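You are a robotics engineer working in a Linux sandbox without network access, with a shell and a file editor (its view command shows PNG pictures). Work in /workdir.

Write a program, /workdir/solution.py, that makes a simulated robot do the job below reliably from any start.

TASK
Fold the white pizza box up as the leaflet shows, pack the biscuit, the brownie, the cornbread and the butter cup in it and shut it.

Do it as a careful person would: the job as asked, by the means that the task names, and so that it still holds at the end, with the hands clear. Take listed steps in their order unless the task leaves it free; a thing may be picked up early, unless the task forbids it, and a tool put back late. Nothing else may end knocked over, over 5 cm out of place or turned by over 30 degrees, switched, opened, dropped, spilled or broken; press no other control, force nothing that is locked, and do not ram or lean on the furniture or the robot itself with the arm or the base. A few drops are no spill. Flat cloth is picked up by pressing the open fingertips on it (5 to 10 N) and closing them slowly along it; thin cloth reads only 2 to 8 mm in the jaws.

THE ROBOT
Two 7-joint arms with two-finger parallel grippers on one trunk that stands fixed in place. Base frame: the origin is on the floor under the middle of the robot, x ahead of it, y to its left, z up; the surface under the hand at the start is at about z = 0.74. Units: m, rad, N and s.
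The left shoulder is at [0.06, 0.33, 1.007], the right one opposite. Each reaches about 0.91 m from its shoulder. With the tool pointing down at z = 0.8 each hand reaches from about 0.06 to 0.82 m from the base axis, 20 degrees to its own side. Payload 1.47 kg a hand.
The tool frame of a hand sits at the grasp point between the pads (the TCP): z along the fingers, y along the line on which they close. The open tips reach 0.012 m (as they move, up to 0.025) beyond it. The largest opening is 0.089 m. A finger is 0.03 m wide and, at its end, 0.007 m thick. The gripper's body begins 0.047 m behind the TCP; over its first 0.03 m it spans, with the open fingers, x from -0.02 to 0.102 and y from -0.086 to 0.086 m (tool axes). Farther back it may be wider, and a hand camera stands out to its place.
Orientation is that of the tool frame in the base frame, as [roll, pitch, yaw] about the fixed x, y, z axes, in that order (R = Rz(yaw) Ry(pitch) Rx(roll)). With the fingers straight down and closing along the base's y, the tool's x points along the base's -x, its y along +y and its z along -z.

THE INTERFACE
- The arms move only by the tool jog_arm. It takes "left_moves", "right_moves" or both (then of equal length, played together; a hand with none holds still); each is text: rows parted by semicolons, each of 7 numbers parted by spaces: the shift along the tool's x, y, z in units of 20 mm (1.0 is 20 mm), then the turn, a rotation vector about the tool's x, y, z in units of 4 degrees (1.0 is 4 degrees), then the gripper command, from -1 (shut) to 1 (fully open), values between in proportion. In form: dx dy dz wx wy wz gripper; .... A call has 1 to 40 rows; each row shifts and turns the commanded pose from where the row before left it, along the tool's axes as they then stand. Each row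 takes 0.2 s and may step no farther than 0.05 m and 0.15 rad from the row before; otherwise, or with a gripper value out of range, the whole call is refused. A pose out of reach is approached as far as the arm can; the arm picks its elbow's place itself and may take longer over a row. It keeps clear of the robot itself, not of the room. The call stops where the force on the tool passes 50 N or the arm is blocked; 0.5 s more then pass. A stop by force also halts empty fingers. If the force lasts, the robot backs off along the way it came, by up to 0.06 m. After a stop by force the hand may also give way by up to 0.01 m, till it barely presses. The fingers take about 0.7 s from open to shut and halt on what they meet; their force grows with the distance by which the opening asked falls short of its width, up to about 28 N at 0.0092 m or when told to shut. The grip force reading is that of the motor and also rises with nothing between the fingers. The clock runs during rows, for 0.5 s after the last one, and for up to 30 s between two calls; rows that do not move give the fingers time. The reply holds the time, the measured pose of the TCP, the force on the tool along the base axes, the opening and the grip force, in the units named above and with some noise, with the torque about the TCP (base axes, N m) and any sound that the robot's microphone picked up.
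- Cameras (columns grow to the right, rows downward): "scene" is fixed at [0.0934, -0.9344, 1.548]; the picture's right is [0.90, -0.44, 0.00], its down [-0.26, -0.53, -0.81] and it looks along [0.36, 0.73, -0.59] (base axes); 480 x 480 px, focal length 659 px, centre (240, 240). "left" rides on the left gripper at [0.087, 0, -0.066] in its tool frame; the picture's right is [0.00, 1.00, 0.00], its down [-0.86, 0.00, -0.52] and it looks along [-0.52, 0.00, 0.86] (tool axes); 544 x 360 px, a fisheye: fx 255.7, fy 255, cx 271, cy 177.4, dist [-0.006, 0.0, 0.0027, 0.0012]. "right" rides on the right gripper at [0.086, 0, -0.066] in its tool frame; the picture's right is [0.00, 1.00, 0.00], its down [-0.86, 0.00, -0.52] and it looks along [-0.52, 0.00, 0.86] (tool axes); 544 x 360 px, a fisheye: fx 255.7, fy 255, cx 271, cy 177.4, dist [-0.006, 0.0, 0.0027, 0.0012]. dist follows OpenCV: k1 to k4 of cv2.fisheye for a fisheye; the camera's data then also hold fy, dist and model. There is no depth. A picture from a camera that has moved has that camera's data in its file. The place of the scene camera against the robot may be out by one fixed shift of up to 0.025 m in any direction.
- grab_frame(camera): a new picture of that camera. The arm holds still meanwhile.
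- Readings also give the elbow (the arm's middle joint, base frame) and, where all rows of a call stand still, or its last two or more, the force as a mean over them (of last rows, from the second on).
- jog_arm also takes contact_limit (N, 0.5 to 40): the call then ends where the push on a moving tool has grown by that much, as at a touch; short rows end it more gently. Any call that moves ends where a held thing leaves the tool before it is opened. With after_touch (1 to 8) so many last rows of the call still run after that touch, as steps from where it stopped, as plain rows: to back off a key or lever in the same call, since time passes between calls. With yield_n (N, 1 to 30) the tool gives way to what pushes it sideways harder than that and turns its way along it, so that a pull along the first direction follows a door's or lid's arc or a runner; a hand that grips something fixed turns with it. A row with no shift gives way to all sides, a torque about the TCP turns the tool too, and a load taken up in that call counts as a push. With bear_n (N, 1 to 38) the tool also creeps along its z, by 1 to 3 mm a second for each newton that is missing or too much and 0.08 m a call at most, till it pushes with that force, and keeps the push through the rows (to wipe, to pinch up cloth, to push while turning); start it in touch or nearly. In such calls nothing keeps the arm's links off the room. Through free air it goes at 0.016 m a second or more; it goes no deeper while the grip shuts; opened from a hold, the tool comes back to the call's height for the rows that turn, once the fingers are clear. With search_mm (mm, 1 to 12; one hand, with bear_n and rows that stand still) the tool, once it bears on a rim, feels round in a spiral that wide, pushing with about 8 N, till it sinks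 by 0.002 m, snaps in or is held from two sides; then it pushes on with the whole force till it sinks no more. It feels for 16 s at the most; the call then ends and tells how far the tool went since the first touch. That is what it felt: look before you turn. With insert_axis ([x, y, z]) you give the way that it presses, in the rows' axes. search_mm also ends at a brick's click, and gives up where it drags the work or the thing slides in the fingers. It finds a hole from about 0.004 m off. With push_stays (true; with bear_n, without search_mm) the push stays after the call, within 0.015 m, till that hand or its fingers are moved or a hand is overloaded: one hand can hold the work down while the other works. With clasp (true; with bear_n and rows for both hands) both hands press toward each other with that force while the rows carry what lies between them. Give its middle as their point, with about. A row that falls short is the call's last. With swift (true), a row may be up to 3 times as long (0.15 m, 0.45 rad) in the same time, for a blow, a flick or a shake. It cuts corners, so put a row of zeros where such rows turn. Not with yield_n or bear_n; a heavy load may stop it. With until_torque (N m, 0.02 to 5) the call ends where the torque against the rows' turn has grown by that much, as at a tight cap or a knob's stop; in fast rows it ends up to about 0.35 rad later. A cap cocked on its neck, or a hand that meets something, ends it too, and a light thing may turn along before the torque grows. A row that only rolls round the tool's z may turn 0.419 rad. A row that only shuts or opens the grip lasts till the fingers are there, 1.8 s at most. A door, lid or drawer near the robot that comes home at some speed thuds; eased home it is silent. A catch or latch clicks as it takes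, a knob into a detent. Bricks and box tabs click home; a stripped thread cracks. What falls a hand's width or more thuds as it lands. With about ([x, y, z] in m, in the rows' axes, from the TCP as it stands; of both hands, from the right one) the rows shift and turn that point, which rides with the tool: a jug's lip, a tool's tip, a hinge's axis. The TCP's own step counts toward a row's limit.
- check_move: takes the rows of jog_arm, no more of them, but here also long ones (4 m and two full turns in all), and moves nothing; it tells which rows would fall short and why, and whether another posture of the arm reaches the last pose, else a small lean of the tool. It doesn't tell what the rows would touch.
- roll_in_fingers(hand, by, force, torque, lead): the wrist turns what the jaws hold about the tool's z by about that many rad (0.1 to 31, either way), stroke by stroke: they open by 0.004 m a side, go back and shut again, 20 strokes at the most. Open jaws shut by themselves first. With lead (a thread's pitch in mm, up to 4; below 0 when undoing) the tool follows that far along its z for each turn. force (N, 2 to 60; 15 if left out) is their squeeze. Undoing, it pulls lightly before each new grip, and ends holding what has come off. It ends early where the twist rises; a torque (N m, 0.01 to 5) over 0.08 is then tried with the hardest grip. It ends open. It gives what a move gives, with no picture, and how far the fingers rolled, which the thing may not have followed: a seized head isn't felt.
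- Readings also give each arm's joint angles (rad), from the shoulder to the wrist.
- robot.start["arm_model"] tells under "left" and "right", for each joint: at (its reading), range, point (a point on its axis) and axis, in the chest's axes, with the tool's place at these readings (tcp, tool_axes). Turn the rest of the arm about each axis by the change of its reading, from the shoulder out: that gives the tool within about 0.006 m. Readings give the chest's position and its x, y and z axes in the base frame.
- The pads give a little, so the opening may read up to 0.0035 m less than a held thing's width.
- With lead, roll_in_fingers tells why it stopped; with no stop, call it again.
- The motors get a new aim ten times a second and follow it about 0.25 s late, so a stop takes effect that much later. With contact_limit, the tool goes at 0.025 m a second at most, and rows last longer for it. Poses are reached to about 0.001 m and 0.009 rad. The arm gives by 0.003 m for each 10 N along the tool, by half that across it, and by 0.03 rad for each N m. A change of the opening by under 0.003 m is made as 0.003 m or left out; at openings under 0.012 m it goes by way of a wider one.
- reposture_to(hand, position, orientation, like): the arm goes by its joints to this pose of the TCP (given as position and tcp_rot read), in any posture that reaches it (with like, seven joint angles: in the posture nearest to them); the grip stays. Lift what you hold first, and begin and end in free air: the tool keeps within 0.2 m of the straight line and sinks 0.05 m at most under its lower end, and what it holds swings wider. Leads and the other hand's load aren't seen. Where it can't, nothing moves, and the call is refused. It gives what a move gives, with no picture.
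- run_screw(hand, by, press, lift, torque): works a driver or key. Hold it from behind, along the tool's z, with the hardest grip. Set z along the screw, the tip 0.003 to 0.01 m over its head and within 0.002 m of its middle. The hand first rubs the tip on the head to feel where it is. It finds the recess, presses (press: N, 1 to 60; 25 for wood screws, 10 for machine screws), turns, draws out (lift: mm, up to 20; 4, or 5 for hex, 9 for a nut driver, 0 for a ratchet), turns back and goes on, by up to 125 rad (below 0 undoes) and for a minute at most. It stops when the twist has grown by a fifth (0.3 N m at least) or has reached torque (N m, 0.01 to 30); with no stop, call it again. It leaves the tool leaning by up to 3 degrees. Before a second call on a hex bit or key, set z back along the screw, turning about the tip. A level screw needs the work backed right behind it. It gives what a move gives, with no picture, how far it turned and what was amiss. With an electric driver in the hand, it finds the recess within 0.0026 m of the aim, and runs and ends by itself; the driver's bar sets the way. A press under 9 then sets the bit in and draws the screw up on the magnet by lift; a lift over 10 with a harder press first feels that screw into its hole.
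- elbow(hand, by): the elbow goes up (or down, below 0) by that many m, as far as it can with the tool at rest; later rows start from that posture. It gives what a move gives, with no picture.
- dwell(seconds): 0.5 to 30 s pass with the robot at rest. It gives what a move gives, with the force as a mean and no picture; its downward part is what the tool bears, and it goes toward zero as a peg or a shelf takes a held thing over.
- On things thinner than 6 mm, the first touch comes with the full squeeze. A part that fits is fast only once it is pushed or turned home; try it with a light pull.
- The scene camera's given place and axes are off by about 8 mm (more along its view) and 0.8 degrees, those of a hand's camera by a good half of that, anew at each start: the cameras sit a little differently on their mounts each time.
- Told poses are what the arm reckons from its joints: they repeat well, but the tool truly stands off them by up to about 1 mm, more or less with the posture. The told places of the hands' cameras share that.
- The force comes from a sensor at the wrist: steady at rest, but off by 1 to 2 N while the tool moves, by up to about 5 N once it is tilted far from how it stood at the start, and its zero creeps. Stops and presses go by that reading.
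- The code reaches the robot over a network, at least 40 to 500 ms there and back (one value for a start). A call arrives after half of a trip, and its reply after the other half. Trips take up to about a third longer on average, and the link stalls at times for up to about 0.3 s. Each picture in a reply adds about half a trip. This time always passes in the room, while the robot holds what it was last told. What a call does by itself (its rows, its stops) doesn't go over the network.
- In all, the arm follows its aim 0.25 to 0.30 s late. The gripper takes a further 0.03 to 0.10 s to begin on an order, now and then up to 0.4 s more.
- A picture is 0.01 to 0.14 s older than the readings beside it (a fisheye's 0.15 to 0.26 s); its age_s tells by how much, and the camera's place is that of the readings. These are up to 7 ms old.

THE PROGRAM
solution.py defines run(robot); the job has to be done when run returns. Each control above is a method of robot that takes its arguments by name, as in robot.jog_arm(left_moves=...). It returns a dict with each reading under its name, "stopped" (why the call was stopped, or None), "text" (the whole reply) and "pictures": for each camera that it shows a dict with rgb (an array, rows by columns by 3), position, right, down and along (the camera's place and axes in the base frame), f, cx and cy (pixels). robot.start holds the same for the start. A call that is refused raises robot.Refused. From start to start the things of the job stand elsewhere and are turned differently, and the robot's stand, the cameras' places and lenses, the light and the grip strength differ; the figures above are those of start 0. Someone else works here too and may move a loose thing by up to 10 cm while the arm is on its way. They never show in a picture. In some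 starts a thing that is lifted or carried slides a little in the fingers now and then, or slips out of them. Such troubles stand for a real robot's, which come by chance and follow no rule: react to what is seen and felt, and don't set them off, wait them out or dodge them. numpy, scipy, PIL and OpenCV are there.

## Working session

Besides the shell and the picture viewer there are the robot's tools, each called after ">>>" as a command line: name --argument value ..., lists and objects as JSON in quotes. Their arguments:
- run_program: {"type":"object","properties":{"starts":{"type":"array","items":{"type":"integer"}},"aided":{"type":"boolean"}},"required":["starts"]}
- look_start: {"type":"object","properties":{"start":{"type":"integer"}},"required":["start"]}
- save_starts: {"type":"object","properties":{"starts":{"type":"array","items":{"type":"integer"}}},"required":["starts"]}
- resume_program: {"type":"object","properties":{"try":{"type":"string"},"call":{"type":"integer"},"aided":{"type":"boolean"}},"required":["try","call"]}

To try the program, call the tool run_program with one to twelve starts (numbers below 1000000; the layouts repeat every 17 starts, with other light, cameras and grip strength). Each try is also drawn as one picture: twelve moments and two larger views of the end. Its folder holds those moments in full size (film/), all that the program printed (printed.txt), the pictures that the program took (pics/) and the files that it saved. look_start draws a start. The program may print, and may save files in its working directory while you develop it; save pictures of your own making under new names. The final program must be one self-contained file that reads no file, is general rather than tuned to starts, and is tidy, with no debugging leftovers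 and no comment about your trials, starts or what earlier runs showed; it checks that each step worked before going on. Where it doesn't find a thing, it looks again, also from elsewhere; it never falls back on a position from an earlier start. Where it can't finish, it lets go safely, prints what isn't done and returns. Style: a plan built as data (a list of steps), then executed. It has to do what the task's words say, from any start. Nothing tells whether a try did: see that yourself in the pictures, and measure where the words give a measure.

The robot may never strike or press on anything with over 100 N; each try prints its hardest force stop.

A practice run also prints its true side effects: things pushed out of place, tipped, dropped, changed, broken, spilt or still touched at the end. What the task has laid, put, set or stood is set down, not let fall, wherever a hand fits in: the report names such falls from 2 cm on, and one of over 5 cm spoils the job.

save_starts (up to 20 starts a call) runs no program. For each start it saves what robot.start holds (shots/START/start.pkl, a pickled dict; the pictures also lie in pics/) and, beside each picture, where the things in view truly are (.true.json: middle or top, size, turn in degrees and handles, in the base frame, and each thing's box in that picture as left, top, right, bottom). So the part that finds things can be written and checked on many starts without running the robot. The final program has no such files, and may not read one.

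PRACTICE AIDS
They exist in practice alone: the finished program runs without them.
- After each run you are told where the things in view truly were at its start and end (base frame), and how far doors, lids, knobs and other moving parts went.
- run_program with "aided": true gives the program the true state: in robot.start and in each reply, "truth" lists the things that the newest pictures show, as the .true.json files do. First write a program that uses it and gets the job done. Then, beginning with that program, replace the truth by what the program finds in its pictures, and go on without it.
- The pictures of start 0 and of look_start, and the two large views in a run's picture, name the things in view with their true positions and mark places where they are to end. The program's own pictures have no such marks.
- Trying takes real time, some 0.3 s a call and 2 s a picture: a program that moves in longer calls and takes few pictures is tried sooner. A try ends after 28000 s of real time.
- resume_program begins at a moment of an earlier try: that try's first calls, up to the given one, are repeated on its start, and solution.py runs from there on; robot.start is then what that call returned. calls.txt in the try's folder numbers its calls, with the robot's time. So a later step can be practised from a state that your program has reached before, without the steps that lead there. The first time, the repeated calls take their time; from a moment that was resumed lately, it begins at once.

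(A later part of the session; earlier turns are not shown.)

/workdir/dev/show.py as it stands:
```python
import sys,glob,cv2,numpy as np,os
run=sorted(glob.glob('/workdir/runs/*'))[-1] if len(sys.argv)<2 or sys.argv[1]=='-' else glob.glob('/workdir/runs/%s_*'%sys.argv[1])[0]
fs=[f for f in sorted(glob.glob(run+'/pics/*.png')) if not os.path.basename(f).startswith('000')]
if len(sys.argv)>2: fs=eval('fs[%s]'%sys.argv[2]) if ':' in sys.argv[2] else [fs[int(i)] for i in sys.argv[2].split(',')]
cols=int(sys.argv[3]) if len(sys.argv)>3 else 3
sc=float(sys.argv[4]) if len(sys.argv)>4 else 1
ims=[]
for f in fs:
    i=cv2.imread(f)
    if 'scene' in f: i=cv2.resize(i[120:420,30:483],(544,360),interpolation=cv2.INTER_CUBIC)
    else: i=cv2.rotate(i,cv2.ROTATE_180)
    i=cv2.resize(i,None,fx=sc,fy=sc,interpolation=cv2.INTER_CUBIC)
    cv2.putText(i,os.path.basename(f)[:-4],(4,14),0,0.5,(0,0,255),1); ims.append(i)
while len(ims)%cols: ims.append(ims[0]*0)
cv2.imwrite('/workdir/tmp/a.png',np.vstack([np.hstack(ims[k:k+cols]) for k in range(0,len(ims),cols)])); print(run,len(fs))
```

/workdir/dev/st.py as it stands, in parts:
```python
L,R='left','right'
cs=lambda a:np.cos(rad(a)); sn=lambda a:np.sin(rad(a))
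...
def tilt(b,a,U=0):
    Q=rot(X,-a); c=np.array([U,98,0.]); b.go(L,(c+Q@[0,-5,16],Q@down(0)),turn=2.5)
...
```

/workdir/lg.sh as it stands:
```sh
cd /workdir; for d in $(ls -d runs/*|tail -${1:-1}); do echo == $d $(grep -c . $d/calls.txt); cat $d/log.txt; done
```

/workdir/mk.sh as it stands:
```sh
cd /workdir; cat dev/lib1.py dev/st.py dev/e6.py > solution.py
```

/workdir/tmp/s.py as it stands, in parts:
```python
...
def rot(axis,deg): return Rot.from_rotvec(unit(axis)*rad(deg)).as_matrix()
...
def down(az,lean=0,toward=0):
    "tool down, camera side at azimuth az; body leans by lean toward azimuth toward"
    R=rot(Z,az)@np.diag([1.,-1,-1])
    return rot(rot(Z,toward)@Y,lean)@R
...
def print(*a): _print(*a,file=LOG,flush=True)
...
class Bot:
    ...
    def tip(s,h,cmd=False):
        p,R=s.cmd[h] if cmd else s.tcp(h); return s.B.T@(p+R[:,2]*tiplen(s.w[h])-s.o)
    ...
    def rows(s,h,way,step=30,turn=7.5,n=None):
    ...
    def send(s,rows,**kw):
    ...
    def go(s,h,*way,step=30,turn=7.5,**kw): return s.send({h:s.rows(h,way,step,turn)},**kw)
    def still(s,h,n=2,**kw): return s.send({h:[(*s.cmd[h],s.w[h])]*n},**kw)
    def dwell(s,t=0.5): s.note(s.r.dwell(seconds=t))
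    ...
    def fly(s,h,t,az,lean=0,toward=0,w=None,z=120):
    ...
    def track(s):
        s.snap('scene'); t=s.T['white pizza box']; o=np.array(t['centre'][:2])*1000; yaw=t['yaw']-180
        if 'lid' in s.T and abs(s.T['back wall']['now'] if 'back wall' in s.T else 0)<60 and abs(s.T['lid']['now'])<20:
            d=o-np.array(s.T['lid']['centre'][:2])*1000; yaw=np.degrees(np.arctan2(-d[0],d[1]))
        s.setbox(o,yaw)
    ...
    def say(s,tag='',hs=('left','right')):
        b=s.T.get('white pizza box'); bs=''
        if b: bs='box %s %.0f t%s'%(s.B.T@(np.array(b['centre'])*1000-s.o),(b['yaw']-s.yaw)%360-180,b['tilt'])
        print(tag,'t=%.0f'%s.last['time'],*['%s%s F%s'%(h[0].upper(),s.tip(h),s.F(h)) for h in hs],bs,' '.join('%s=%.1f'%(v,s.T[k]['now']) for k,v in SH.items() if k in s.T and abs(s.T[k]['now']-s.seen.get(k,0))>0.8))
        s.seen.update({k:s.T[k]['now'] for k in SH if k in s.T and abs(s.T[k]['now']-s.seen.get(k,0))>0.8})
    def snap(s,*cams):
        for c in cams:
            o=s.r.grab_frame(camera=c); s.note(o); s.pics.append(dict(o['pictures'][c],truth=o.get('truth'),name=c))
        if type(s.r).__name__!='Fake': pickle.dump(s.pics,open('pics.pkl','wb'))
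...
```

```bash
cd /workdir; python3 -c "
import json
for t in json.load(open('shots/0/pics/000_scene.true.json'))['things'] : print(t)
" 2>&1 | cut -c1-380; python3 - <<'E'
import cv2,glob,numpy as np,json
best=None
for f in glob.glob('/workdir/shots/*/pics/000_*.true.json'):
    for t in json.load(open(f))['things']:
        if 'leaflet' in t['name'] or 'sheet' in t['name']:
            b=t.get('box'); 
            if b:
                a=(b[2]-b[0])*(b[3]-b[1])
                if best is None or a>best[0]: best=(a,f,b)
print(best)
a,f,b=best; i=cv2.imread(f.replace('.true.json','.png'))[int(b[1]):int(b[3]),int(b[0]):int(b[2])]
cv2.imwrite('/workdir/tmp/b.png',cv2.resize(i,None,fx=4,fy=4,interpolation=cv2.INTER_CUBIC))
E
```

```text
{'name': 'white pizza box', 'centre': [0.528, -0.017, 0.741], 'size': [0.183, 0.193, 0.003], 'yaw': 177.0, 'tilt': 0, 'foot_top_z': [0.74, 0.743], 'box': [161, 227, 284, 306]}
{'name': 'biscuit', 'centre': [0.417, 0.245, 0.752], 'size': [0.054, 0.053, 0.024], 'yaw': -11.0, 'tilt': 0, 'foot_top_z': [0.74, 0.764], 'box': [111, 197, 137, 217]}
{'name': 'white pizza box inside', 'top': [0.528, -0.019, 0.743], 'size': [0.156, 0.156], 'yaw': 177.0}
{'name': 'brownie', 'centre': [0.585, 0.233, 0.751], 'size': [0.058, 0.042, 0.022], 'yaw': 6.0, 'tilt': 0, 'foot_top_z': [0.74, 0.762], 'box': [181, 181, 212, 204]}
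{'name': 'cornbread', 'centre': [0.771, 0.185, 0.752], 'size': [0.052, 0.052, 0.024], 'yaw': 85.0, 'tilt': 0, 'foot_top_z': [0.74, 0.764], 'box': [264, 172, 292, 194]}
{'name': 'butter cup', 'centre': [0.681, 0.189, 0.75], 'size': [0.048, 0.048, 0.021], 'yaw': 15.0, 'tilt': 0, 'foot_top_z': [0.74, 0.761], 'box': [232, 182, 253, 200]}
{'name': 'white pizza box right back ear', 'centre': [0.407, -0.132, 0.741], 'handles': [[0.41, -0.153, 0.741]], 'moves': 'turns', 'axis': [-1.0, 0.05, 0.0], 'pivot': [0.408, -0.105, 0.741], 'now': 0.0, 'shut_open': [90.0, 0.0], 'box': [170, 304, 204, 329]}
{'name': 'white pizza box back wall', 'centre': [0.522, -0.138, 0.741], 'moves': 'turns', 'axis': [-1.0, 0.05, 0.0], 'pivot': [0.523, -0.114, 0.741], 'now': -0.0, 'shut_open': [90.0, 0.0], 'box': [195, 279, 297, 322]}
{'name': 'white pizza box right side', 'centre': [0.413, -0.012, 0.741], 'moves': 'turns', 'axis': [0.05, 1.0, 0.0], 'pivot': [0.437, -0.013, 0.741], 'now': 0.0, 'shut_open': [90.0, 0.0], 'box': [139, 248, 194, 312]}
{'name': 'white pizza box right lid wing', 'centre': [0.411, -0.252, 0.741], 'handles': [[0.397, -0.262, 0.741]], 'moves': 'turns', 'axis': [0.05, 1.0, 0.0], 'pivot': [0.43, -0.249, 0.741], 'now': 0.0, 'shut_open': [90.0, 0.0], 'box': [196, 323, 248, 393]}
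{'name': 'white pizza box lid', 'centre': [0.517, -0.253, 0.741], 'moves': 'turns', 'axis': [-1.0, 0.05, 0.0], 'pivot': [0.521, -0.162, 0.741], 'now': 0.0, 'shut_open': [90.0, 0.0], 'box': [207, 295, 347, 396]}
{'name': 'white pizza box left back ear', 'centre': [0.638, -0.143, 0.741], 'handles': [[0.627, -0.163, 0.741]], 'moves': 'turns', 'axis': [-1.0, 0.05, 0.0], 'pivot': [0.64, -0.116, 0.741], 'now': 0.0, 'shut_open': [90.0, 0.0], 'box': [286, 273, 315, 296]}
{'name': 'white pizza box left side', 'centre': [0.644, -0.023, 0.741], 'moves': 'turns', 'axis': [-0.05, -1.0, 0.0], 'pivot': [0.619, -0.022, 0.741], 'now': 0.0, 'shut_open': [90.0, 0.0], 'box': [244, 222, 306, 279]}
{'name': 'white pizza box right front ear', 'centre': [0.419, 0.11, 0.741], 'handles': [[0.424, 0.133, 0.741]], 'moves': 'turns', 'axis': [1.0, -0.05, 0.0], 'pivot': [0.416, 0.081, 0.741], 'now': -0.0, 'shut_open': [90.0, 0.0], 'box': [134, 232, 160, 253]}
{'name': 'white pizza box left lid wing', 'centre': [0.622, -0.262, 0.741], 'handles': [[0.635, -0.273, 0.741]], 'moves': 'turns', 'axis': [-0.05, -1.0, 0.0], 'pivot': [0.604, -0.258, 0.741], 'now': 0.0, 'shut_open': [90.0, 0.0], 'box': [296, 296, 360, 359]}
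{'name': 'white pizza box front wall', 'centre': [0.534, 0.103, 0.741], 'moves': 'turns', 'axis': [1.0, -0.05, 0.0], 'pivot': [0.533, 0.079, 0.741], 'now': -0.0, 'shut_open': [90.0, 0.0], 'box': [153, 215, 243, 247]}
(46041, '/workdir/shots/8/pics/000_right.true.json', [76, 193, 385, 342])
```

View /workdir/tmp/b.png

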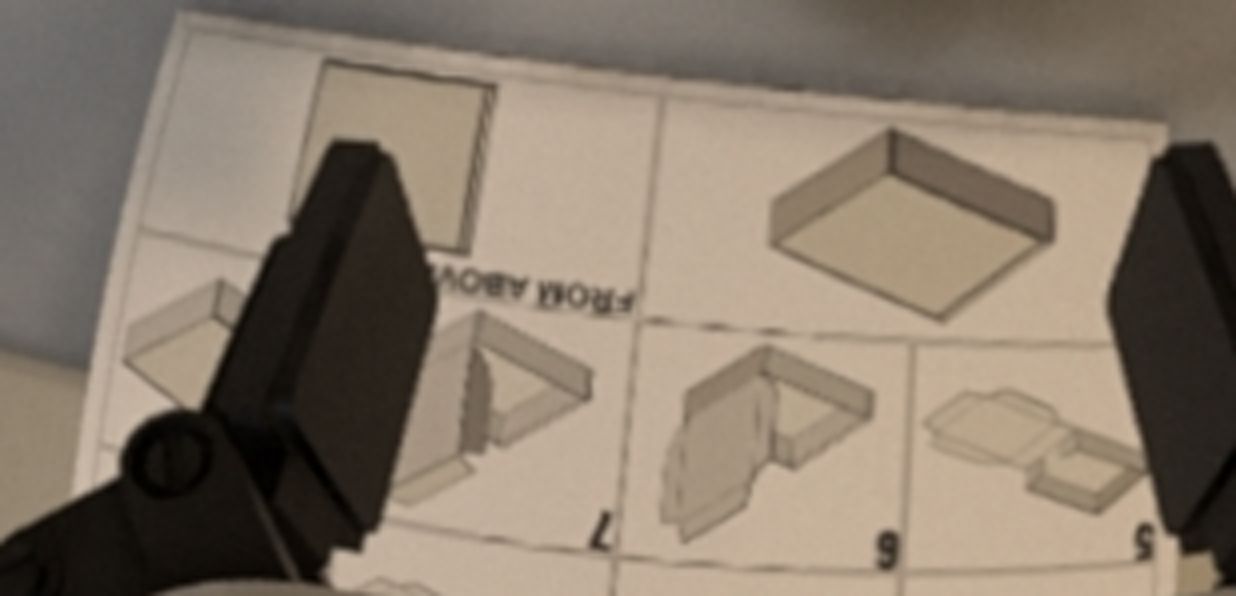

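```bash
cd /workdir; sed -n 124,140p runs/036_start0/calls.txt | cut -c1-110
cat >> dev/st.py <<'E'
def lidframe(be,la):
    "origin on the lid hinge; columns: u, inner normal, along the lid"
    return np.array([0,-96.5-48*cs(be),1.4+48*sn(be)]),rot(X,90-be-la)
def lidnow(b):
    b.snap('scene'); t=b.T['lid']; p=b.B.T@(np.array(t['pivot'])*1000-b.o); c=b.B.T@(np.array(t['centre'])*1000-b.o)
    pl=np.degrees(np.arctan2(c[2]-p[2],p[1]-c[1])); print('   lid pivot',p,'plane %.1f la %.1f be %.1f'%(pl,t['now'],pl-t['now']),b.T.get('back wall',{}).get('now'))
    return (b.T['back wall']['now'] if 'back wall' in b.T else pl-t['now']),t['now']
def lidup(b):
    tilt(b,12)
    def at(a,r,ln):
        Q=down(-90,ln,-90); return (np.array([0,-96.5-r*cs(a),r*sn(a)])+15*Q[:,0],Q)
    b.fly(R,at(5,290,35)[0],-90,35,-90,w=0,z=130); b.go(R,at(6,250,35),step=10); b.snap('scene'); b.say('under'); tilt(b,0); b.say('untilt')
    for p in [(20,252,40),(35,252,45),(50,240,50),(62,200,50),(75,165,45),(88,140,35),(100,135,25),(112,135,15)]:
        b.go(R,at(*p),step=12); b.say('lid %s'%(p,),[R]); lidnow(b)
    b.dwell(6); b.say('dw'); b.go(R,at(88,150,35),at(70,190,45),at(52,250,45),at(50,300,35)); b.say('off'); return lidnow(b)
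def wing(b,sg,be,la,top=100):
    H,Q=lidframe(be,la); lean=0 if sg>0 else 20
    def at(th,a=150,w=0):
        T=Q@rot(Z,sg*th); return (H+Q@[87*sg,0,a]+T@[24*sg,0,0],T@down(0,lean,180),w)
    p=at(0,205,50); b.go(R,(b.tip(R,True)*[1,1,0]+[0,0,290],),(p[0]*[1,1,0]+[0,0,290],p[1],50),p)
    b.go(R,at(0,150,50),step=8,contact_limit=4); b.go(R,at(0,150,14));b.go(R,at(0)); b.still(R,2); b.say('wing pinch %.1f'%(b.last['right_gripper_width']*1000)); b.snap('scene','right')
    for t in (25,50,75,top): b.go(R,at(t-12),at(t)); b.say('twist %d'%t)
    b.dwell(5); lidnow(b); b.snap('right'); b.go(R,at(80),at(60)); b.go(R,at(60,150,30)); b.go(R,at(60,215,30)); b.say('wing off'); lidnow(b)
def flap(b,be,la,top=100,U=-20):
    def at(th,d=12,w=0,back=0):
        H,Q=lidframe(be-back/2,la-back/2); T=Q@rot(X,-th); return (H+Q@[U,0,183.5]+T@[0,0,d],T@down(0,10,180),w)
    p=at(0,60,50); b.go(R,(b.tip(R,True)*[1,1,0]+[0,0,290],),(p[0]*[1,1,0]+[0,0,290],p[1],50),p)
    b.go(R,at(0,12,50),step=8,contact_limit=4); b.go(R,at(0,12,14)); b.go(R,at(0)); b.still(R,2); b.say('flap pinch %.1f'%(b.last['right_gripper_width']*1000))
    bk=be+la-42
    for k in (.25,.5,.75,1): b.go(R,*[at(top*j,back=bk*min(1,2*j)) for j in (k-.125,k)]); b.say('pitch %.2f'%k)
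    b.dwell(5); lidnow(b); b.go(R,at(80,back=bk),at(58,back=bk),at(58,back=bk/2)); b.go(R,at(58,12,30,bk/2)); b.go(R,at(58,80,30,bk/2)); b.say('flap off'); lidnow(b)
E
cat > dev/e6.py <<'E'
def main(b):
    b.w[L]=0; b.track(); be,la=lidup(b); wing(b,1,be,la); wing(b,-1,*lidnow(b)); flap(b,*lidnow(b))
E
sh mk.sh
```

```text
124 270.2 s grab_frame
125 271.6 s jog_arm
126 275.0 s jog_arm
127 276.5 s jog_arm
128 277.6 s jog_arm
129 279.8 s jog_arm
130 279.9 s grab_frame
131 281.6 s jog_arm
132 281.7 s grab_frame
133 284.2 s jog_arm
134 287.1 s jog_arm
135 288.8 s jog_arm
136 289.0 s grab_frame
137 289.3 s grab_frame
138 290.9 s jog_arm
139 292.0 s jog_arm
140 293.3 s jog_arm
```

>>> resume_program --try "036_start0" --call 129 --aided true

```text
start 0: the program ran to its end; ended at 404 s after 79 calls; force stops 0; side effects: pie box front is still touched; pie box inner is still touched; picture: runs/037_start0/film.png
truly, at the start (base frame, m): white pizza box middle [0.528, -0.017, 0.741], turned 177.0 degrees; biscuit middle [0.417, 0.245, 0.752], turned -11.0 degrees; white pizza box inside top [0.528, -0.019, 0.743], turned 177.0 degrees; brownie middle [0.585, 0.233, 0.751], turned 6.0 degrees; cornbread middle [0.771, 0.185, 0.752], turned 85.0 degrees; butter cup middle [0.681, 0.189, 0.75], turned 15.0 degrees; white pizza box right back ear middle [0.407, -0.132, 0.741], turned to 0.0 degrees (shut 90.0, open 0.0); white pizza box back wall middle [0.522, -0.138, 0.741], turned to -0.0 degrees (shut 90.0, open 0.0); white pizza box right side middle [0.413, -0.012, 0.741], turned to 0.0 degrees (shut 90.0, open 0.0); white pizza box right lid wing middle [0.411, -0.252, 0.741], turned to 0.0 degrees (shut 90.0, open 0.0); white pizza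 box lid middle [0.517, -0.253, 0.741], turned to 0.0 degrees (shut 90.0, open 0.0); white pizza box left back ear middle [0.638, -0.143, 0.741], turned to 0.0 degrees (shut 90.0, open 0.0); white pizza box left side middle [0.644, -0.023, 0.741], turned to 0.0 degrees (shut 90.0, open 0.0); white pizza box right front ear middle [0.419, 0.11, 0.741], turned to -0.0 degrees (shut 90.0, open 0.0); white pizza box left lid wing middle [0.622, -0.262, 0.741], turned to 0.0 degrees (shut 90.0, open 0.0); white pizza box front wall middle [0.534, 0.103, 0.741], turned to -0.0 degrees (shut 90.0, open 0.0)
truly, at the end (base frame, m): white pizza box middle [0.529, 0.032, 0.742], turned 178.0 degrees; biscuit middle [0.417, 0.245, 0.752], turned -11.0 degrees; white pizza box inside top [0.529, 0.03, 0.743], turned 178.0 degrees; brownie middle [0.585, 0.233, 0.751], turned 6.0 degrees; cornbread middle [0.771, 0.185, 0.752], turned 85.0 degrees; butter cup middle [0.681, 0.189, 0.75], turned 15.0 degrees; white pizza box wall top middle [0.532, 0.125, 0.79], turned to 81.7 degrees (shut 90.0, open 0.0); white pizza box inner wall middle [0.532, 0.122, 0.767], turned to 98.8 degrees (shut 90.0, open 0.0); white pizza box front wall middle [0.532, 0.129, 0.766], turned to 89.7 degrees (shut 90.0, open 0.0); white pizza box right front ear middle [0.47, 0.127, 0.766], turned to 89.6 degrees (shut 90.0, open 0.0); white pizza box left front ear middle [0.595, 0.123, 0.766], turned to 89.6 degrees (shut 90.0, open 0.0); white pizza box lid flap middle [0.522, -0.213, 0.91], turned to 57.6 degrees (shut 90.0, open 0.0); white pizza box right side middle [0.438, 0.035, 0.766], turned to 89.9 degrees (shut 90.0, open 0.0); white pizza box left side middle [0.621, 0.029, 0.766],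 turned to 88.9 degrees (shut 90.0, open 0.0); white pizza box lid middle [0.523, -0.167, 0.818], turned to 50.7 degrees (shut 90.0, open 0.0); white pizza box right lid wing middle [0.426, -0.153, 0.83], turned to 56.9 degrees (shut 90.0, open 0.0)
truly, parts that move: white pizza box right back ear turns from 90 (shut) to 0 (open) degrees: 0 at the start, 0 to 91.1 on the way, 91 at the end; white pizza box back wall turns from 90 (shut) to 0 (open) degrees: -0 at the start, -0 to 33.5 on the way, 33.5 at the end; white pizza box right side turns from 90 (shut) to 0 (open) degrees: 0 at the start, 0 to 90 on the way, 89.9 at the end; white pizza box right lid wing turns from 90 (shut) to 0 (open) degrees: 0 at the start, 0 to 99.1 on the way, 56.9 at the end; white pizza box lid turns from 90 (shut) to 0 (open) degrees: 0 at the start, -1.3 to 106.7 on the way, 50.7 at the end; white pizza box left back ear turns from 90 (shut) to 0 (open) degrees: 0 at the start, 0 to 88.8 on the way, 88.8 at the end; white pizza box left side turns from 90 (shut) to 0 (open) degrees: 0 at the start, 0 to 88.9 on the way, 88.9 at the end; white pizza box right front ear turns from 90 (shut) to 0 (open) degrees: -0 at the start, -0 to 90 on the way, 89.6 at the end
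```

```bash
cd /workdir; sh lg.sh 1; python3 dev/show.py - -12: 4 .7
```

```text
== runs/037_start0 208
under t=291 L[ 1.1 96.9 18.1] F[-0.2  0.5  3.6] R[   0.5 -357.5   17.7] F[-0.2 -0.3 -0.2] box [ 1.9  2.1 21. ] 0 t11 rs=90.0 ls=88.8 rfe=89.6 lfe=89.6 fw=89.6 wt=81.5 iw=99.0 lid=-1.3
untilt t=293 L[ 1.4 93.7 17.6] F[1.  0.5 4.7] R[   0.2 -357.8   17.4] F[ 0.  -0.7 -0.1] box [3.  0.1 2. ] 0 t0 lid=5.6
lid (20, 252, 40) t=294 R[  -0.2 -345.4   76.8] F[-0.3 -0.1 -0.5] box [3.  0.1 3. ] 0 t1 lid=10.8 fl=1.3
   lid pivot [   4.5 -142.9   15. ] plane 23.2 la 10.8 be 12.4 None
lid (35, 252, 45) t=297 R[  -0.6 -313.5  134.2] F[-0.3 -0.  -1.3] box [3.  0.1 4. ] 0 t1 fw=90.5 lid=13.9
   lid pivot [   4.4 -140.9   25. ] plane 37.0 la 13.9 be 23.1 None
lid (50, 240, 50) t=299 R[  -0.5 -260.2  172.1] F[-0.1 -0.8 -0.3] box [2.  0.1 3. ] 0 t1 
   lid pivot [   4.1 -133.9   34. ] plane 52.5 la 13.8 be 38.7 None
lid (62, 200, 50) t=301 R[   0.5 -200.3  167.2] F[ 0.5 -2.   4. ] box [3.  1.1 1. ] 1 t0 lid=74.9
   lid pivot [   5.4 -142.9    2. ] plane 75.5 la 74.9 be 0.6 None
lid (75, 165, 45) t=303 R[  -1.  -149.7  147.6] F[ 0.  -0.6  0.1] box [3.  1.1 2. ] 1 t0 bw=25.2 lid=65.5
   lid pivot [   4.3 -138.9   22. ] plane 90.6 la 65.4 be 25.2 25.2
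lid (88, 140, 35) t=305 R[  -0.2 -113.5  130. ] F[-0.4 -0.6  0.2] box [3.  1.1 2. ] 1 t0 bw=28.4 lid=80.1
   lid pivot [   4.3 -137.9   24. ] plane 108.4 la 80.0 be 28.4 28.5
lid (100, 135, 25) t=307 R[ -1.  -86.7 125.8] F[-0.5 -0.9 -0.1] box [3.  1.1 2. ] 1 t0 bw=33.5 lid=88.3
   lid pivot [   4.2 -135.9   28. ] plane 122.1 la 88.4 be 33.7 None
lid (112, 135, 15) t=308 R[ -1.  -60.8 119.7] F[-0.3 -1.   0.2] box [2.  1.1 2. ] 0 t0 lid=101.7
   lid pivot [   4.2 -135.9   27. ] plane 133.7 la 101.8 be 31.9 None
dw t=315 L[ 0.1 93.6 16.2] F[-1.2  0.4  4.8] R[ -1.2 -60.6 119.9] F[-0.3 -0.8  0.1] box [2.  0.1 2. ] 0 t0 lid=106.7
off t=319 L[ 0.2 93.4 16.2] F[-0.4 -0.4  2.9] R[  -0.5 -301.4  220.9] F[-0.1 -0.  -0.4] box [2.  0.1 2. ] 0 t0 rbe=91.0 lid=54.7
   lid pivot [   2.5 -144.    10. ] plane 65.7 la 54.7 be 11.0 None
wing pinch 2.8 t=330 L[ 0.1 93.4 16. ] F[-0.6 -0.4  2.4] R[ 110.6 -204.9  146.4] F[-0.1 -0.4  0.7] box [2.  0.1 2. ] 0 t0 lbe=88.8 lid=56.7
twist 25 t=332 L[-0.1 93.7 16. ] F[-0.8  0.3  2.7] R[ 108.4 -195.7  150.7] F[ 0.7 -1.3 -0.2] box [1. 0. 2.] 0 t0 lw=24.0
twist 50 t=334 L[-0.1 93.6 15.9] F[-1.3  0.5  3.8] R[ 101.6 -188.9  153.9] F[ 1.4 -1.6  0.3] box [1. 0. 2.] 0 t0 lw=49.6
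twist 75 t=336 L[-0.2 93.8 15.9] F[-1.1  0.9  1.8] R[  92.9 -185.6  155.6] F[ 1.8 -1.6 -0.5] box [1. 0. 1.] 0 t0 lw=74.7
twist 100 t=337 L[-0.3 93.7 15.9] F[-1.5  1.2  1.7] R[  82.9 -184.8  156.2] F[ 2.2 -2.1 -0.4] box [0. 0. 2.] 0 t0 lw=100.0 fl=-9.3
   lid pivot [  -0.5 -143.1   10. ] plane 66.8 la 56.5 be 10.3 None
wing off t=348 L[ 0.1 93.5 15.7] F[ 0.2 -0.4  1.3] R[  98.  -213.   214.5] F[ 0.2  0.2 -0.1] box [1. 0. 2.] 0 t0 lid=53.6 lw=57.6 fl=-1.4
   lid pivot [   2.5 -144.     9. ] plane 62.9 la 53.5 be 9.4 None
   lid pivot [   2.5 -144.     9. ] plane 62.9 la 53.4 be 9.5 None
wing pinch 2.8 t=359 L[ 0.5 93.5 15.5] F[-0.1  0.3  1.3] R[-111.9 -212.6  141.7] F[ 0.   0.  -0.3] box [2.  0.1 2. ] 0 t0 lid=54.8
twist 25 t=361 L[ 0.6 93.3 15.6] F[ 0.3 -0.2  1.1] R[-109.7 -203.4  146.3] F[-0.5  0.1  0.1] box [2.  0.1 2. ] 0 t0 rw=24.3
twist 50 t=363 L[ 0.5 93.1 15.5] F[-0.5 -1.1  1.8] R[-103.4 -195.6  150.2] F[-0.7  1.2 -0.3] box [1. 0. 2.] 0 t0 rw=49.3
twist 75 t=364 L[ 0.3 93.5 15.5] F[ 0.  -1.   1.3] R[ -94.1 -190.6  152.4] F[ 0.1  1.3 -0.1] box [1. 0. 2.] 0 t0 rw=74.0
twist 100 t=366 L[ 0.3 93.1 15.5] F[-0.7 -1.5  1.5] R[ -83.3 -190.4  152.8] F[ 0.7  1.5 -0.5] box [0. 0. 2.] 0 t0 fw=89.6 lid=53.6 rw=99.1
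   lid pivot [  -0.5 -144.1    8. ] plane 61.5 la 53.3 be 8.2 None
wing off t=376 L[ 0.3 93.4 15.4] F[0.4 0.  1. ] R[ -99.5 -222.9  209.8] F[ 0.  -0.1  0. ] box [1. 0. 2.] 0 t0 rw=57.0
   lid pivot [   2.5 -144.     8. ] plane 62.0 la 53.5 be 8.5 None
   lid pivot [   2.5 -144.     9. ] plane 61.7 la 53.5 be 8.2 None
flap pinch 2.8 t=387 L[ 0.4 93.4 15.4] F[-0.1  0.2  0.8] R[ -20.2 -236.5  180.4] F[ 0.3  0.1 -0.3] box [1. 0. 2.] 0 t0 fl=0.0
pitch 0.25 t=388 L[ 0.4 93.  15.4] F[-0.4 -0.9  0.7] R[ -20.1 -260.1  160. ] F[0.5 0.8 0.3] box [1. 0. 2.] 0 t0 lid=49.1 fl=24.0
pitch 0.50 t=390 L[ 0.5 94.2 15.3] F[0.4 0.2 0.7] R[ -20.4 -280.3  135.6] F[ 0.9 -0.6  1.6] box [2.  1.1 2. ] 0 t0 lid=41.9 fl=49.8
pitch 0.75 t=391 L[ 0.4 94.3 15.3] F[-0.6  1.6  1. ] R[ -20.  -275.4  133.8] F[-1.  -1.8  2.7] box [1. 1. 2.] 0 t0 fl=75.5
pitch 1.00 t=393 L[ 0.3 93.9 15.3] F[-0.1  1.1  0.8] R[ -20.1 -271.6  130.7] F[-0.7 -1.7  2.4] box [1. 0. 2.] 0 t0 fl=100.5
   lid pivot [   2.5 -144.     1. ] plane 41.9 la 41.6 be 0.3 None
flap off t=404 L[ 0.1 93.6 15.3] F[-0.1 -0.3  0.2] R[ -20.9 -230.   223.4] F[ 0.1  0.  -0.5] box [1. 0. 2.] 0 t0 lid=50.7 fl=57.6
   lid pivot [   2.5 -144.     4. ] plane 53.4 la 50.7 be 2.7 None
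/workdir/runs/037_start0 12
```

```bash
cd /workdir; python3 - <<'E'
s=open('dev/st.py').read()
i=s.index('def lidup(b):'); j=s.index('def lidframe'); s=s[:i]+s[j:]
i=s.index('def lidup(b):'); j=s.index('def flap'); s=s[:i]+'''def wing_at(sg,be,la,th=0,a=150,w=0,lean=None):
    H,Q=lidframe(be,la); T=Q@rot(Z,sg*th)
    return (H+Q@[87*sg,0,a]+T@[24*sg,0,0],T@down(0,(0 if sg>0 else 20) if lean is None else lean,180),w)
def over(b,h,p,z=290): b.go(h,(b.tip(h,True)*[1,1,0]+[0,0,z],),(p[0]*[1,1,0]+[0,0,z],p[1],p[2]),p)
def pinch(b,h,tag=''):
    t=b.tip(h,True); b.go(h,(t,None,14)); b.go(h,(t,None,0)); b.still(h,2); b.say(tag+' pinch %.1f'%(b.last[h+'_gripper_width']*1000),[h])
def lidup(b):
    tilt(b,12); T=rot(X,45)
    def hook(pl,gap,w,h=16):
        return (np.array([-111,-96.5-212*cs(pl),1.4+212*sn(pl)])+T@[0,w/2+1.3-gap,-h],T@down(0,20,180),w)
    over(b,R,hook(20,15,50,-25),150); b.go(R,hook(20,15,50),step=8,contact_limit=4); b.snap('scene','right'); b.say('under'); tilt(b,0); b.say('untilt')
    b.go(R,hook(25,0,50),hook(33,0,40),hook(42,0,24),step=12); lidnow(b); b.go(R,hook(42,0,14),hook(42,5,14)); pinch(b,R); lidnow(b)
    for be in (50,70,92): b.go(R,*[wing_at(-1,x,8,a=150) for x in (be-10,be)]); b.say('lead'); lidnow(b)
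    b.go(R,*[wing_at(-1,92,8,t) for t in np.linspace(0,100,9)]); b.dwell(6); b.say('twisted'); lidnow(b)
    b.go(R,wing_at(-1,85,5,85),wing_at(-1,75,3,70),wing_at(-1,65,0,60),wing_at(-1,58,0,58)); b.go(R,wing_at(-1,58,0,58,w=30)); b.go(R,wing_at(-1,58,0,58,215,30)); b.say('off'); return lidnow(b)
def wing(b,sg,be,la,top=100):
    at=lambda *a:wing_at(sg,be,la,*a)
    over(b,R,at(0,205,50)); b.go(R,at(0,150,50),step=8,contact_limit=4); pinch(b,R)
    b.go(R,*[at(t) for t in np.linspace(0,top,9)]); b.say('twist')
    b.dwell(5); b.go(R,at(80),at(60)); b.go(R,at(60,150,30)); b.go(R,at(60,215,30)); b.say('wing off')
'''+s[j:]+'''
def lidpush(b,pl,a,ln,gap=0,U=20):
    H,Q=lidframe(min(pl,88),pl-min(pl,88)); T=down(0,ln,-90)
    return (H+Q@[U,-1.3-gap,a]+6.3*T[:,1],T,0)
def lwing(phi,th,a=150,w=0,up=0):
    H,Q=lidframe(88,92-phi); T=Q@rot(Z,-th)
    return (H+Q@[-87,0,a]+T@[-24,0,0],T@down(0,up,180),w)
def rwing(phi,u,d=30,a=125):
    H,Q=lidframe(88,92-phi); T=rot(X,15)@down(0,10,0)
    return (H+Q@[u,d,a]+15*T[:,0],T,0)
def close1(b):
    be,la=lidnow(b); over(b,R,lidpush(b,be+la,215,52,22)); b.go(R,lidpush(b,be+la,150,52,22))
    for p in [(65,150,50),(80,145,45),(95,130,35),(108,120,25),(120,120,20),(128,120,20)]: b.go(R,lidpush(b,*p)); b.say('push',[R]); lidnow(b)
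    b.dwell(3); b.go(L,(b.tip(L,True),None,30)); b.say('L open'); t=b.tip(L,True); b.go(L,t-b.R(L)[:,2]*20,t-b.R(L)[:,2]*50+[0,0,0],t+[-30,50,70]); lidnow(b)
    b.go(L,lwing(52,57,215,30,10)); b.snap('scene','left'); b.go(L,lwing(52,57,150,30,10),step=8,contact_limit=4); pinch(b,L); lidnow(b)
    b.go(L,lwing(52,77,up=10),lwing(52,97,up=10)); b.say('tw'); b.snap('scene','left')
def close2(b):
    b.go(R,lidpush(b,128,120,20,25),rwing(52,125,-25),rwing(52,120)); b.say('R beside'); lidnow(b)
    b.go(R,rwing(52,85),step=6); b.say('R in'); b.snap('scene','right')
    for phi in (47,42,37,32,26):
        b.send({L:b.rows(L,[lwing(phi,97,up=10)],n=4),R:b.rows(R,[rwing(phi,85)],n=4)}); b.say('phi %d'%phi); lidnow(b)
    b.snap('left','right')
'''
open('dev/st.py','w').write(s)
E
cat > dev/e6.py <<'E'
def main(b):
    b.w[L]=0; b.track(); be,la=lidup(b); wing(b,1,be,la); flap(b,*lidnow(b))
    b.go(L,([0,93,18],None,30)); b.go(L,([-55,93,18],down(0,20,180))); pinch(b,L); b.track(); close1(b); close2(b)
E
sh mk.sh
```

```text
(no output)
```

>>> resume_program --try "036_start0" --call 129 --aided true

```text
start 0: the program ran to its end; ended at 306 s after 24 calls; force stops 0; side effects: pie box front is still touched; pie box inner is still touched; pie box right dust is still touched; picture: runs/038_start0/film.png
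truly, at the start (base frame, m): white pizza box middle [0.528, -0.017, 0.741], turned 177.0 degrees; biscuit middle [0.417, 0.245, 0.752], turned -11.0 degrees; white pizza box inside top [0.528, -0.019, 0.743], turned 177.0 degrees; brownie middle [0.585, 0.233, 0.751], turned 6.0 degrees; cornbread middle [0.771, 0.185, 0.752], turned 85.0 degrees; butter cup middle [0.681, 0.189, 0.75], turned 15.0 degrees; white pizza box right back ear middle [0.407, -0.132, 0.741], turned to 0.0 degrees (shut 90.0, open 0.0); white pizza box back wall middle [0.522, -0.138, 0.741], turned to -0.0 degrees (shut 90.0, open 0.0); white pizza box right side middle [0.413, -0.012, 0.741], turned to 0.0 degrees (shut 90.0, open 0.0); white pizza box right lid wing middle [0.411, -0.252, 0.741], turned to 0.0 degrees (shut 90.0, open 0.0); white pizza box lid middle [0.517, -0.253, 0.741], turned to 0.0 degrees (shut 90.0, open 0.0); white pizza box left back ear middle [0.638, -0.143, 0.741], turned to 0.0 degrees (shut 90.0, open 0.0); white pizza box left side middle [0.644, -0.023, 0.741], turned to 0.0 degrees (shut 90.0, open 0.0); white pizza box right front ear middle [0.419, 0.11, 0.741], turned to -0.0 degrees (shut 90.0, open 0.0); white pizza box left lid wing middle [0.622, -0.262, 0.741], turned to 0.0 degrees (shut 90.0, open 0.0); white pizza box front wall middle [0.534, 0.103, 0.741], turned to -0.0 degrees (shut 90.0, open 0.0)
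truly, at the end (base frame, m): white pizza box middle [0.53, 0.032, 0.743], turned 178.0 degrees; biscuit middle [0.417, 0.245, 0.752], turned -11.0 degrees; white pizza box inside top [0.53, 0.03, 0.744], turned 178.0 degrees; brownie middle [0.585, 0.233, 0.751], turned 6.0 degrees; cornbread middle [0.771, 0.185, 0.752], turned 85.0 degrees; butter cup middle [0.681, 0.189, 0.75], turned 15.0 degrees; white pizza box wall top middle [0.533, 0.125, 0.79], turned to 81.6 degrees (shut 90.0, open 0.0); white pizza box inner wall middle [0.533, 0.122, 0.767], turned to 98.9 degrees (shut 90.0, open 0.0); white pizza box front wall middle [0.533, 0.129, 0.766], turned to 90.3 degrees (shut 90.0, open 0.0); white pizza box left front ear middle [0.596, 0.123, 0.766], turned to 89.8 degrees (shut 90.0, open 0.0); white pizza box right lid wing middle [0.428, -0.031, 0.883], turned to 46.4 degrees (shut 90.0, open 0.0); white pizza box lid flap middle [0.528, -0.03, 0.992], turned to 0.0 degrees (shut 90.0, open 0.0); white pizza box right side middle [0.438, 0.035, 0.767], turned to 90.0 degrees (shut 90.0, open 0.0); white pizza box left side middle [0.622, 0.029, 0.767], turned to 88.9 degrees (shut 90.0, open 0.0); white pizza box lid middle [0.527, -0.048, 0.882], turned to 8.5 degrees (shut 90.0, open 0.0); white pizza box back wall middle [0.527, -0.064, 0.768], turned to 90.4 degrees (shut 90.0, open 0.0)
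truly, parts that move: white pizza box right back ear turns from 90 (shut) to 0 (open) degrees: 0 at the start, 0 to 91 on the way, 91 at the end; white pizza box back wall turns from 90 (shut) to 0 (open) degrees: -0 at the start, -0 to 90.5 on the way, 90.4 at the end; white pizza box right side turns from 90 (shut) to 0 (open) degrees: 0 at the start, 0 to 90 on the way, 90 at the end; white pizza box right lid wing turns from 90 (shut) to 0 (open) degrees: 0 at the start, 0 to 46.4 on the way, 46.4 at the end; white pizza box lid turns from 90 (shut) to 0 (open) degrees: 0 at the start, -1.3 to 13.8 on the way, 8.5 at the end; white pizza box left back ear turns from 90 (shut) to 0 (open) degrees: 0 at the start, 0 to 0 on the way, 0 at the end; white pizza box left side turns from 90 (shut) to 0 (open) degrees: 0 at the start, 0 to 88.9 on the way, 88.9 at the end; white pizza box right front ear turns from 90 (shut) to 0 (open) degrees: -0 at the start, -0 to 89.6 on the way, 89.6 at the end
```

```bash
cd /workdir; sh lg.sh 1; python3 dev/show.py - -12: 4 .7
```

```text
== runs/038_start0 153
under t=287 L[ 1.  96.8 18.1] F[-2.  -0.1  4.6] R[-111.  -277.3   70.6] F[-0.1  0.2 -0.1] box [ 1.9  2.1 21. ] 0 t11 rs=90.0 ls=88.8 lfe=89.6 rbe=91.0 fw=89.6 wt=81.5 iw=99.0 lid=-1.3
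untilt t=289 L[ 1.2 93.6 17.8] F[-1.8  0.5  6.6] R[-111.2 -277.6   70.5] F[ 0.   0.  -0.8] box [2.  0.1 3. ] 0 t1 lid=7.7
   lid pivot [   3.3 -138.    31. ] plane 45.0 la 13.7 be 31.3 None
 pinch 2.8 t=296 R[-111.4 -240.6  133.7] F[-0.3 -0.2  0.1] box [2.  0.1 3. ] 0 t1 fw=90.4 lid=12.1
   lid pivot [   3.2 -137.    30. ] plane 45.4 la 12.1 be 33.3 None
lead t=298 L[ 0.8 93.5 17.4] F[-0.4  0.1  4.4] R[-111.8 -206.6  164.8] F[-0.4 -0.4 -0.5] box [2.  0.1 4. ] 0 t1 
   lid pivot [   3. -130.   40.] plane 58.4 la 12.2 be 46.2 None
lead t=300 L[ 0.8 93.4 17.4] F[ 0.1 -0.2  4.2] R[-111.9 -144.9  191.8] F[-1.  -1.4 -0.4] box [2.  0.1 3. ] 0 t1 lid=10.8
   lid pivot [   3.4 -115.    49. ] plane 78.7 la 10.7 be 68.0 None
lead t=302 L[ 1.  93.8 17.5] F[-0.4  1.   4.9] R[-112.   -69.1  196.2] F[-0.4 -1.  -0.4] box [2.  0.1 3. ] 0 t1 bw=90.5 lid=9.3
   lid pivot [  3.6 -94.9  52. ] plane 100.7 la 9.3 be 91.4 90.5
   !! ['right hand out of reach, approached as far as the arm can: row 9 (row 9: the arm would meet the other arm; short by 0.002 m and 0.052 rad)']
 t=305 L[ 0.8 93.4 17.3] F[-0.   0.2  3.9] R[-104.7  -51.4  192.5] F[-0.5  0.3 -0.5] box [2.  0.1 3. ] 0 t1 lid=8.5 rw=46.4
EXC RuntimeError('stopped') [('run', 156), ('main', 317), ('lidup', 279), ('go', 101), ('send', 97)]
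/workdir/runs/038_start0 11
```

```bash
cd /workdir; python3 - <<'E'
s=open('dev/st.py').read()
i=s.index('    b.go(R,*[wing_at(-1,92,8,t)'); j=s.index('b.go(R,wing_at(-1,58,0,58,w=30))')
s=s[:i]+'''    b.dwell(6); b.go(R,*[wing_at(-1,x,2) for x in (85,75,66,58)])
    b.go(R,*[wing_at(-1,58,0,t) for t in np.linspace(0,100,9)]); b.dwell(5); b.say('twisted'); b.go(R,wing_at(-1,58,0,80),wing_at(-1,58,0,58)); '''+s[j:]
open('dev/st.py','w').write(s)
E
sh mk.sh
```

```text
(no output)
```

>>> resume_program --try "036_start0" --call 129 --aided true

```text
start 0: the program ran to its end; ended at 299 s after 19 calls; force stops 0; side effects: pie box front is still touched; pie box inner is still touched; picture: runs/039_start0/film.png
truly, at the start (base frame, m): white pizza box middle [0.528, -0.017, 0.741], turned 177.0 degrees; biscuit middle [0.417, 0.245, 0.752], turned -11.0 degrees; white pizza box inside top [0.528, -0.019, 0.743], turned 177.0 degrees; brownie middle [0.585, 0.233, 0.751], turned 6.0 degrees; cornbread middle [0.771, 0.185, 0.752], turned 85.0 degrees; butter cup middle [0.681, 0.189, 0.75], turned 15.0 degrees; white pizza box right back ear middle [0.407, -0.132, 0.741], turned to 0.0 degrees (shut 90.0, open 0.0); white pizza box back wall middle [0.522, -0.138, 0.741], turned to -0.0 degrees (shut 90.0, open 0.0); white pizza box right side middle [0.413, -0.012, 0.741], turned to 0.0 degrees (shut 90.0, open 0.0); white pizza box right lid wing middle [0.411, -0.252, 0.741], turned to 0.0 degrees (shut 90.0, open 0.0); white pizza box lid middle [0.517, -0.253, 0.741], turned to 0.0 degrees (shut 90.0, open 0.0); white pizza box left back ear middle [0.638, -0.143, 0.741], turned to 0.0 degrees (shut 90.0, open 0.0); white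 pizza box left side middle [0.644, -0.023, 0.741], turned to 0.0 degrees (shut 90.0, open 0.0); white pizza box right front ear middle [0.419, 0.11, 0.741], turned to -0.0 degrees (shut 90.0, open 0.0); white pizza box left lid wing middle [0.622, -0.262, 0.741], turned to 0.0 degrees (shut 90.0, open 0.0); white pizza box front wall middle [0.534, 0.103, 0.741], turned to -0.0 degrees (shut 90.0, open 0.0)
truly, at the end (base frame, m): white pizza box middle [0.531, 0.034, 0.742], turned 178.0 degrees; biscuit middle [0.417, 0.245, 0.752], turned -11.0 degrees; white pizza box inside top [0.531, 0.032, 0.743], turned 178.0 degrees; brownie middle [0.585, 0.233, 0.751], turned 6.0 degrees; cornbread middle [0.771, 0.185, 0.752], turned 85.0 degrees; butter cup middle [0.681, 0.189, 0.75], turned 15.0 degrees; white pizza box wall top middle [0.533, 0.127, 0.79], turned to 81.5 degrees (shut 90.0, open 0.0); white pizza box inner wall middle [0.533, 0.124, 0.767], turned to 99.0 degrees (shut 90.0, open 0.0); white pizza box front wall middle [0.534, 0.131, 0.766], turned to 89.7 degrees (shut 90.0, open 0.0); white pizza box left front ear middle [0.596, 0.125, 0.766], turned to 89.6 degrees (shut 90.0, open 0.0); white pizza box right side middle [0.439, 0.037, 0.766], turned to 90.0 degrees (shut 90.0, open 0.0); white pizza box left side middle [0.623, 0.031, 0.766], turned to 88.8 degrees (shut 90.0, open 0.0); white pizza box right lid wing middle [0.418, -0.202, 0.742], turned to 0.1 degrees (shut 90.0, open 0.0); white pizza box right back ear middle [0.463, -0.057, 0.765], turned to 91.0 degrees (shut 90.0, open 0.0); white pizza box left back ear middle [0.593, -0.062, 0.766], turned to 88.8 degrees (shut 90.0, open 0.0); white pizza box back wall middle [0.527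, -0.087, 0.742], turned to 0.0 degrees (shut 90.0, open 0.0)
truly, parts that move: white pizza box right back ear turns from 90 (shut) to 0 (open) degrees: 0 at the start, 0 to 91 on the way, 91 at the end; white pizza box back wall turns from 90 (shut) to 0 (open) degrees: -0 at the start, -0 to -0 on the way, 0 at the end; white pizza box right side turns from 90 (shut) to 0 (open) degrees: 0 at the start, 0 to 90 on the way, 90 at the end; white pizza box right lid wing turns from 90 (shut) to 0 (open) degrees: 0 at the start, 0 to 0.1 on the way, 0.1 at the end; white pizza box lid turns from 90 (shut) to 0 (open) degrees: 0 at the start, -2 to 0 on the way, -0 at the end; white pizza box left back ear turns from 90 (shut) to 0 (open) degrees: 0 at the start, 0 to 88.8 on the way, 88.8 at the end; white pizza box left side turns from 90 (shut) to 0 (open) degrees: 0 at the start, 0 to 88.8 on the way, 88.8 at the end; white pizza box right front ear turns from 90 (shut) to 0 (open) degrees: -0 at the start, -0 to 89.6 on the way, 89.6 at the end
```

```bash
cd /workdir; sh lg.sh 1 | tail -n +12; python3 dev/show.py - -12: 4 .7
```

```text
/workdir/runs/039_start0 9
```

```bash
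cd /workdir; sh lg.sh 1; python3 dev/show.py - 0:6 3 .8
```

```text
== runs/039_start0 148
under t=287 L[ 1.1 99.5 17.9] F[0.3 1.3 1.4] R[-111.1 -285.9   78.6] F[-0.8 -0.9 -0.1] box [ 1.8  4.1 20. ] 0 t11 rs=90.0 ls=88.8 lfe=89.6 rbe=91.0 fw=89.6 wt=81.5 iw=99.0 lid=-2.0
untilt t=289 L[ 1.1 95.2 17.7] F[-0.2 -0.4 -0.1] R[-111.2 -285.2   79.5] F[ 0.2  0.3 -0.1] box [1.9 2.1 2. ] 0 t0 lid=-0.0
   lid pivot [   3.5 -143.     2. ] plane 0.0 la -0.0 be 0.0 None
 pinch 0.0 t=296 R[-110.7 -239.6  134.3] F[-0.1  0.3 -0.2] box [2.9 2.1 2. ] 0 t0 lbe=88.8
   lid pivot [   3.5 -143.     2. ] plane 0.0 la -0.0 be 0.0 None
lead t=298 L[ 1.2 95.3 17.8] F[ 0.  -0.4  0.1] R[-110.9 -206.6  165.8] F[-0.3 -0.2 -0.2] box [2.9 2.1 2. ] 0 t0 
EXC KeyError('lid') [('run', 156), ('main', 317), ('lidup', 278), ('lidnow', 263)]
/workdir/runs/039_start0 6
```

View /workdir/tmp/a.png

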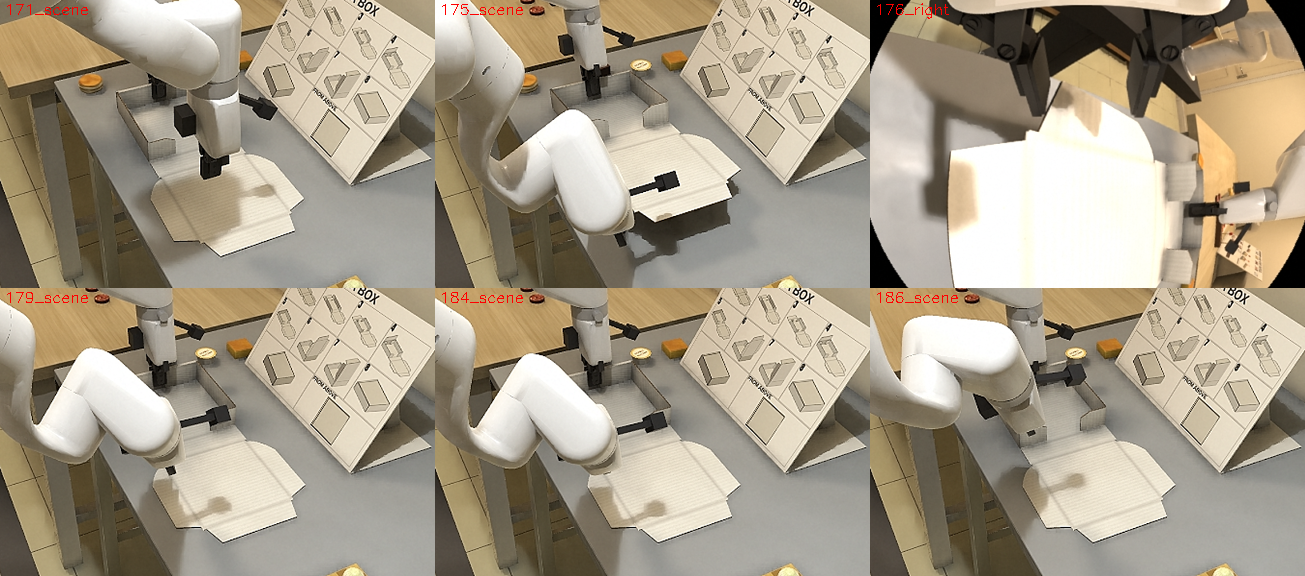

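```bash
cd /workdir; python3 - <<'E'
s=open('dev/st.py').read()
i=s.index('    tilt(b,12); T=rot(X,45)'); j=s.index('    for be in (50,70,92)')
s=s[:i]+'''    tilt(b,12); T=rot(X,50)
    def hook(a,r,w):
        return (np.array([-111,-96.5-r*cs(a),r*sn(a)])+T@[0,w/2,0],T@down(0,20,180),w)
    over(b,R,hook(9,232,80),150); b.go(R,hook(11,192,80),step=10); b.say('under'); tilt(b,0); b.say('untilt')
    b.go(R,hook(22,195,70),hook(33,196,45),hook(41,197,24),hook(42,197,14),step=12); b.go(R,hook(40,197,14)); pinch(b,R); lidnow(b)
'''+s[j:]
s=s.replace("b.snap('scene'); t=b.T['lid']; p=","b.snap('scene')\n    if 'lid' not in b.T: b.snap('right')\n    if 'lid' not in b.T: b.snap('left')\n    t=b.T['lid']; p=")
open('dev/st.py','w').write(s)
E
sh mk.sh
```

```text
(no output)
```

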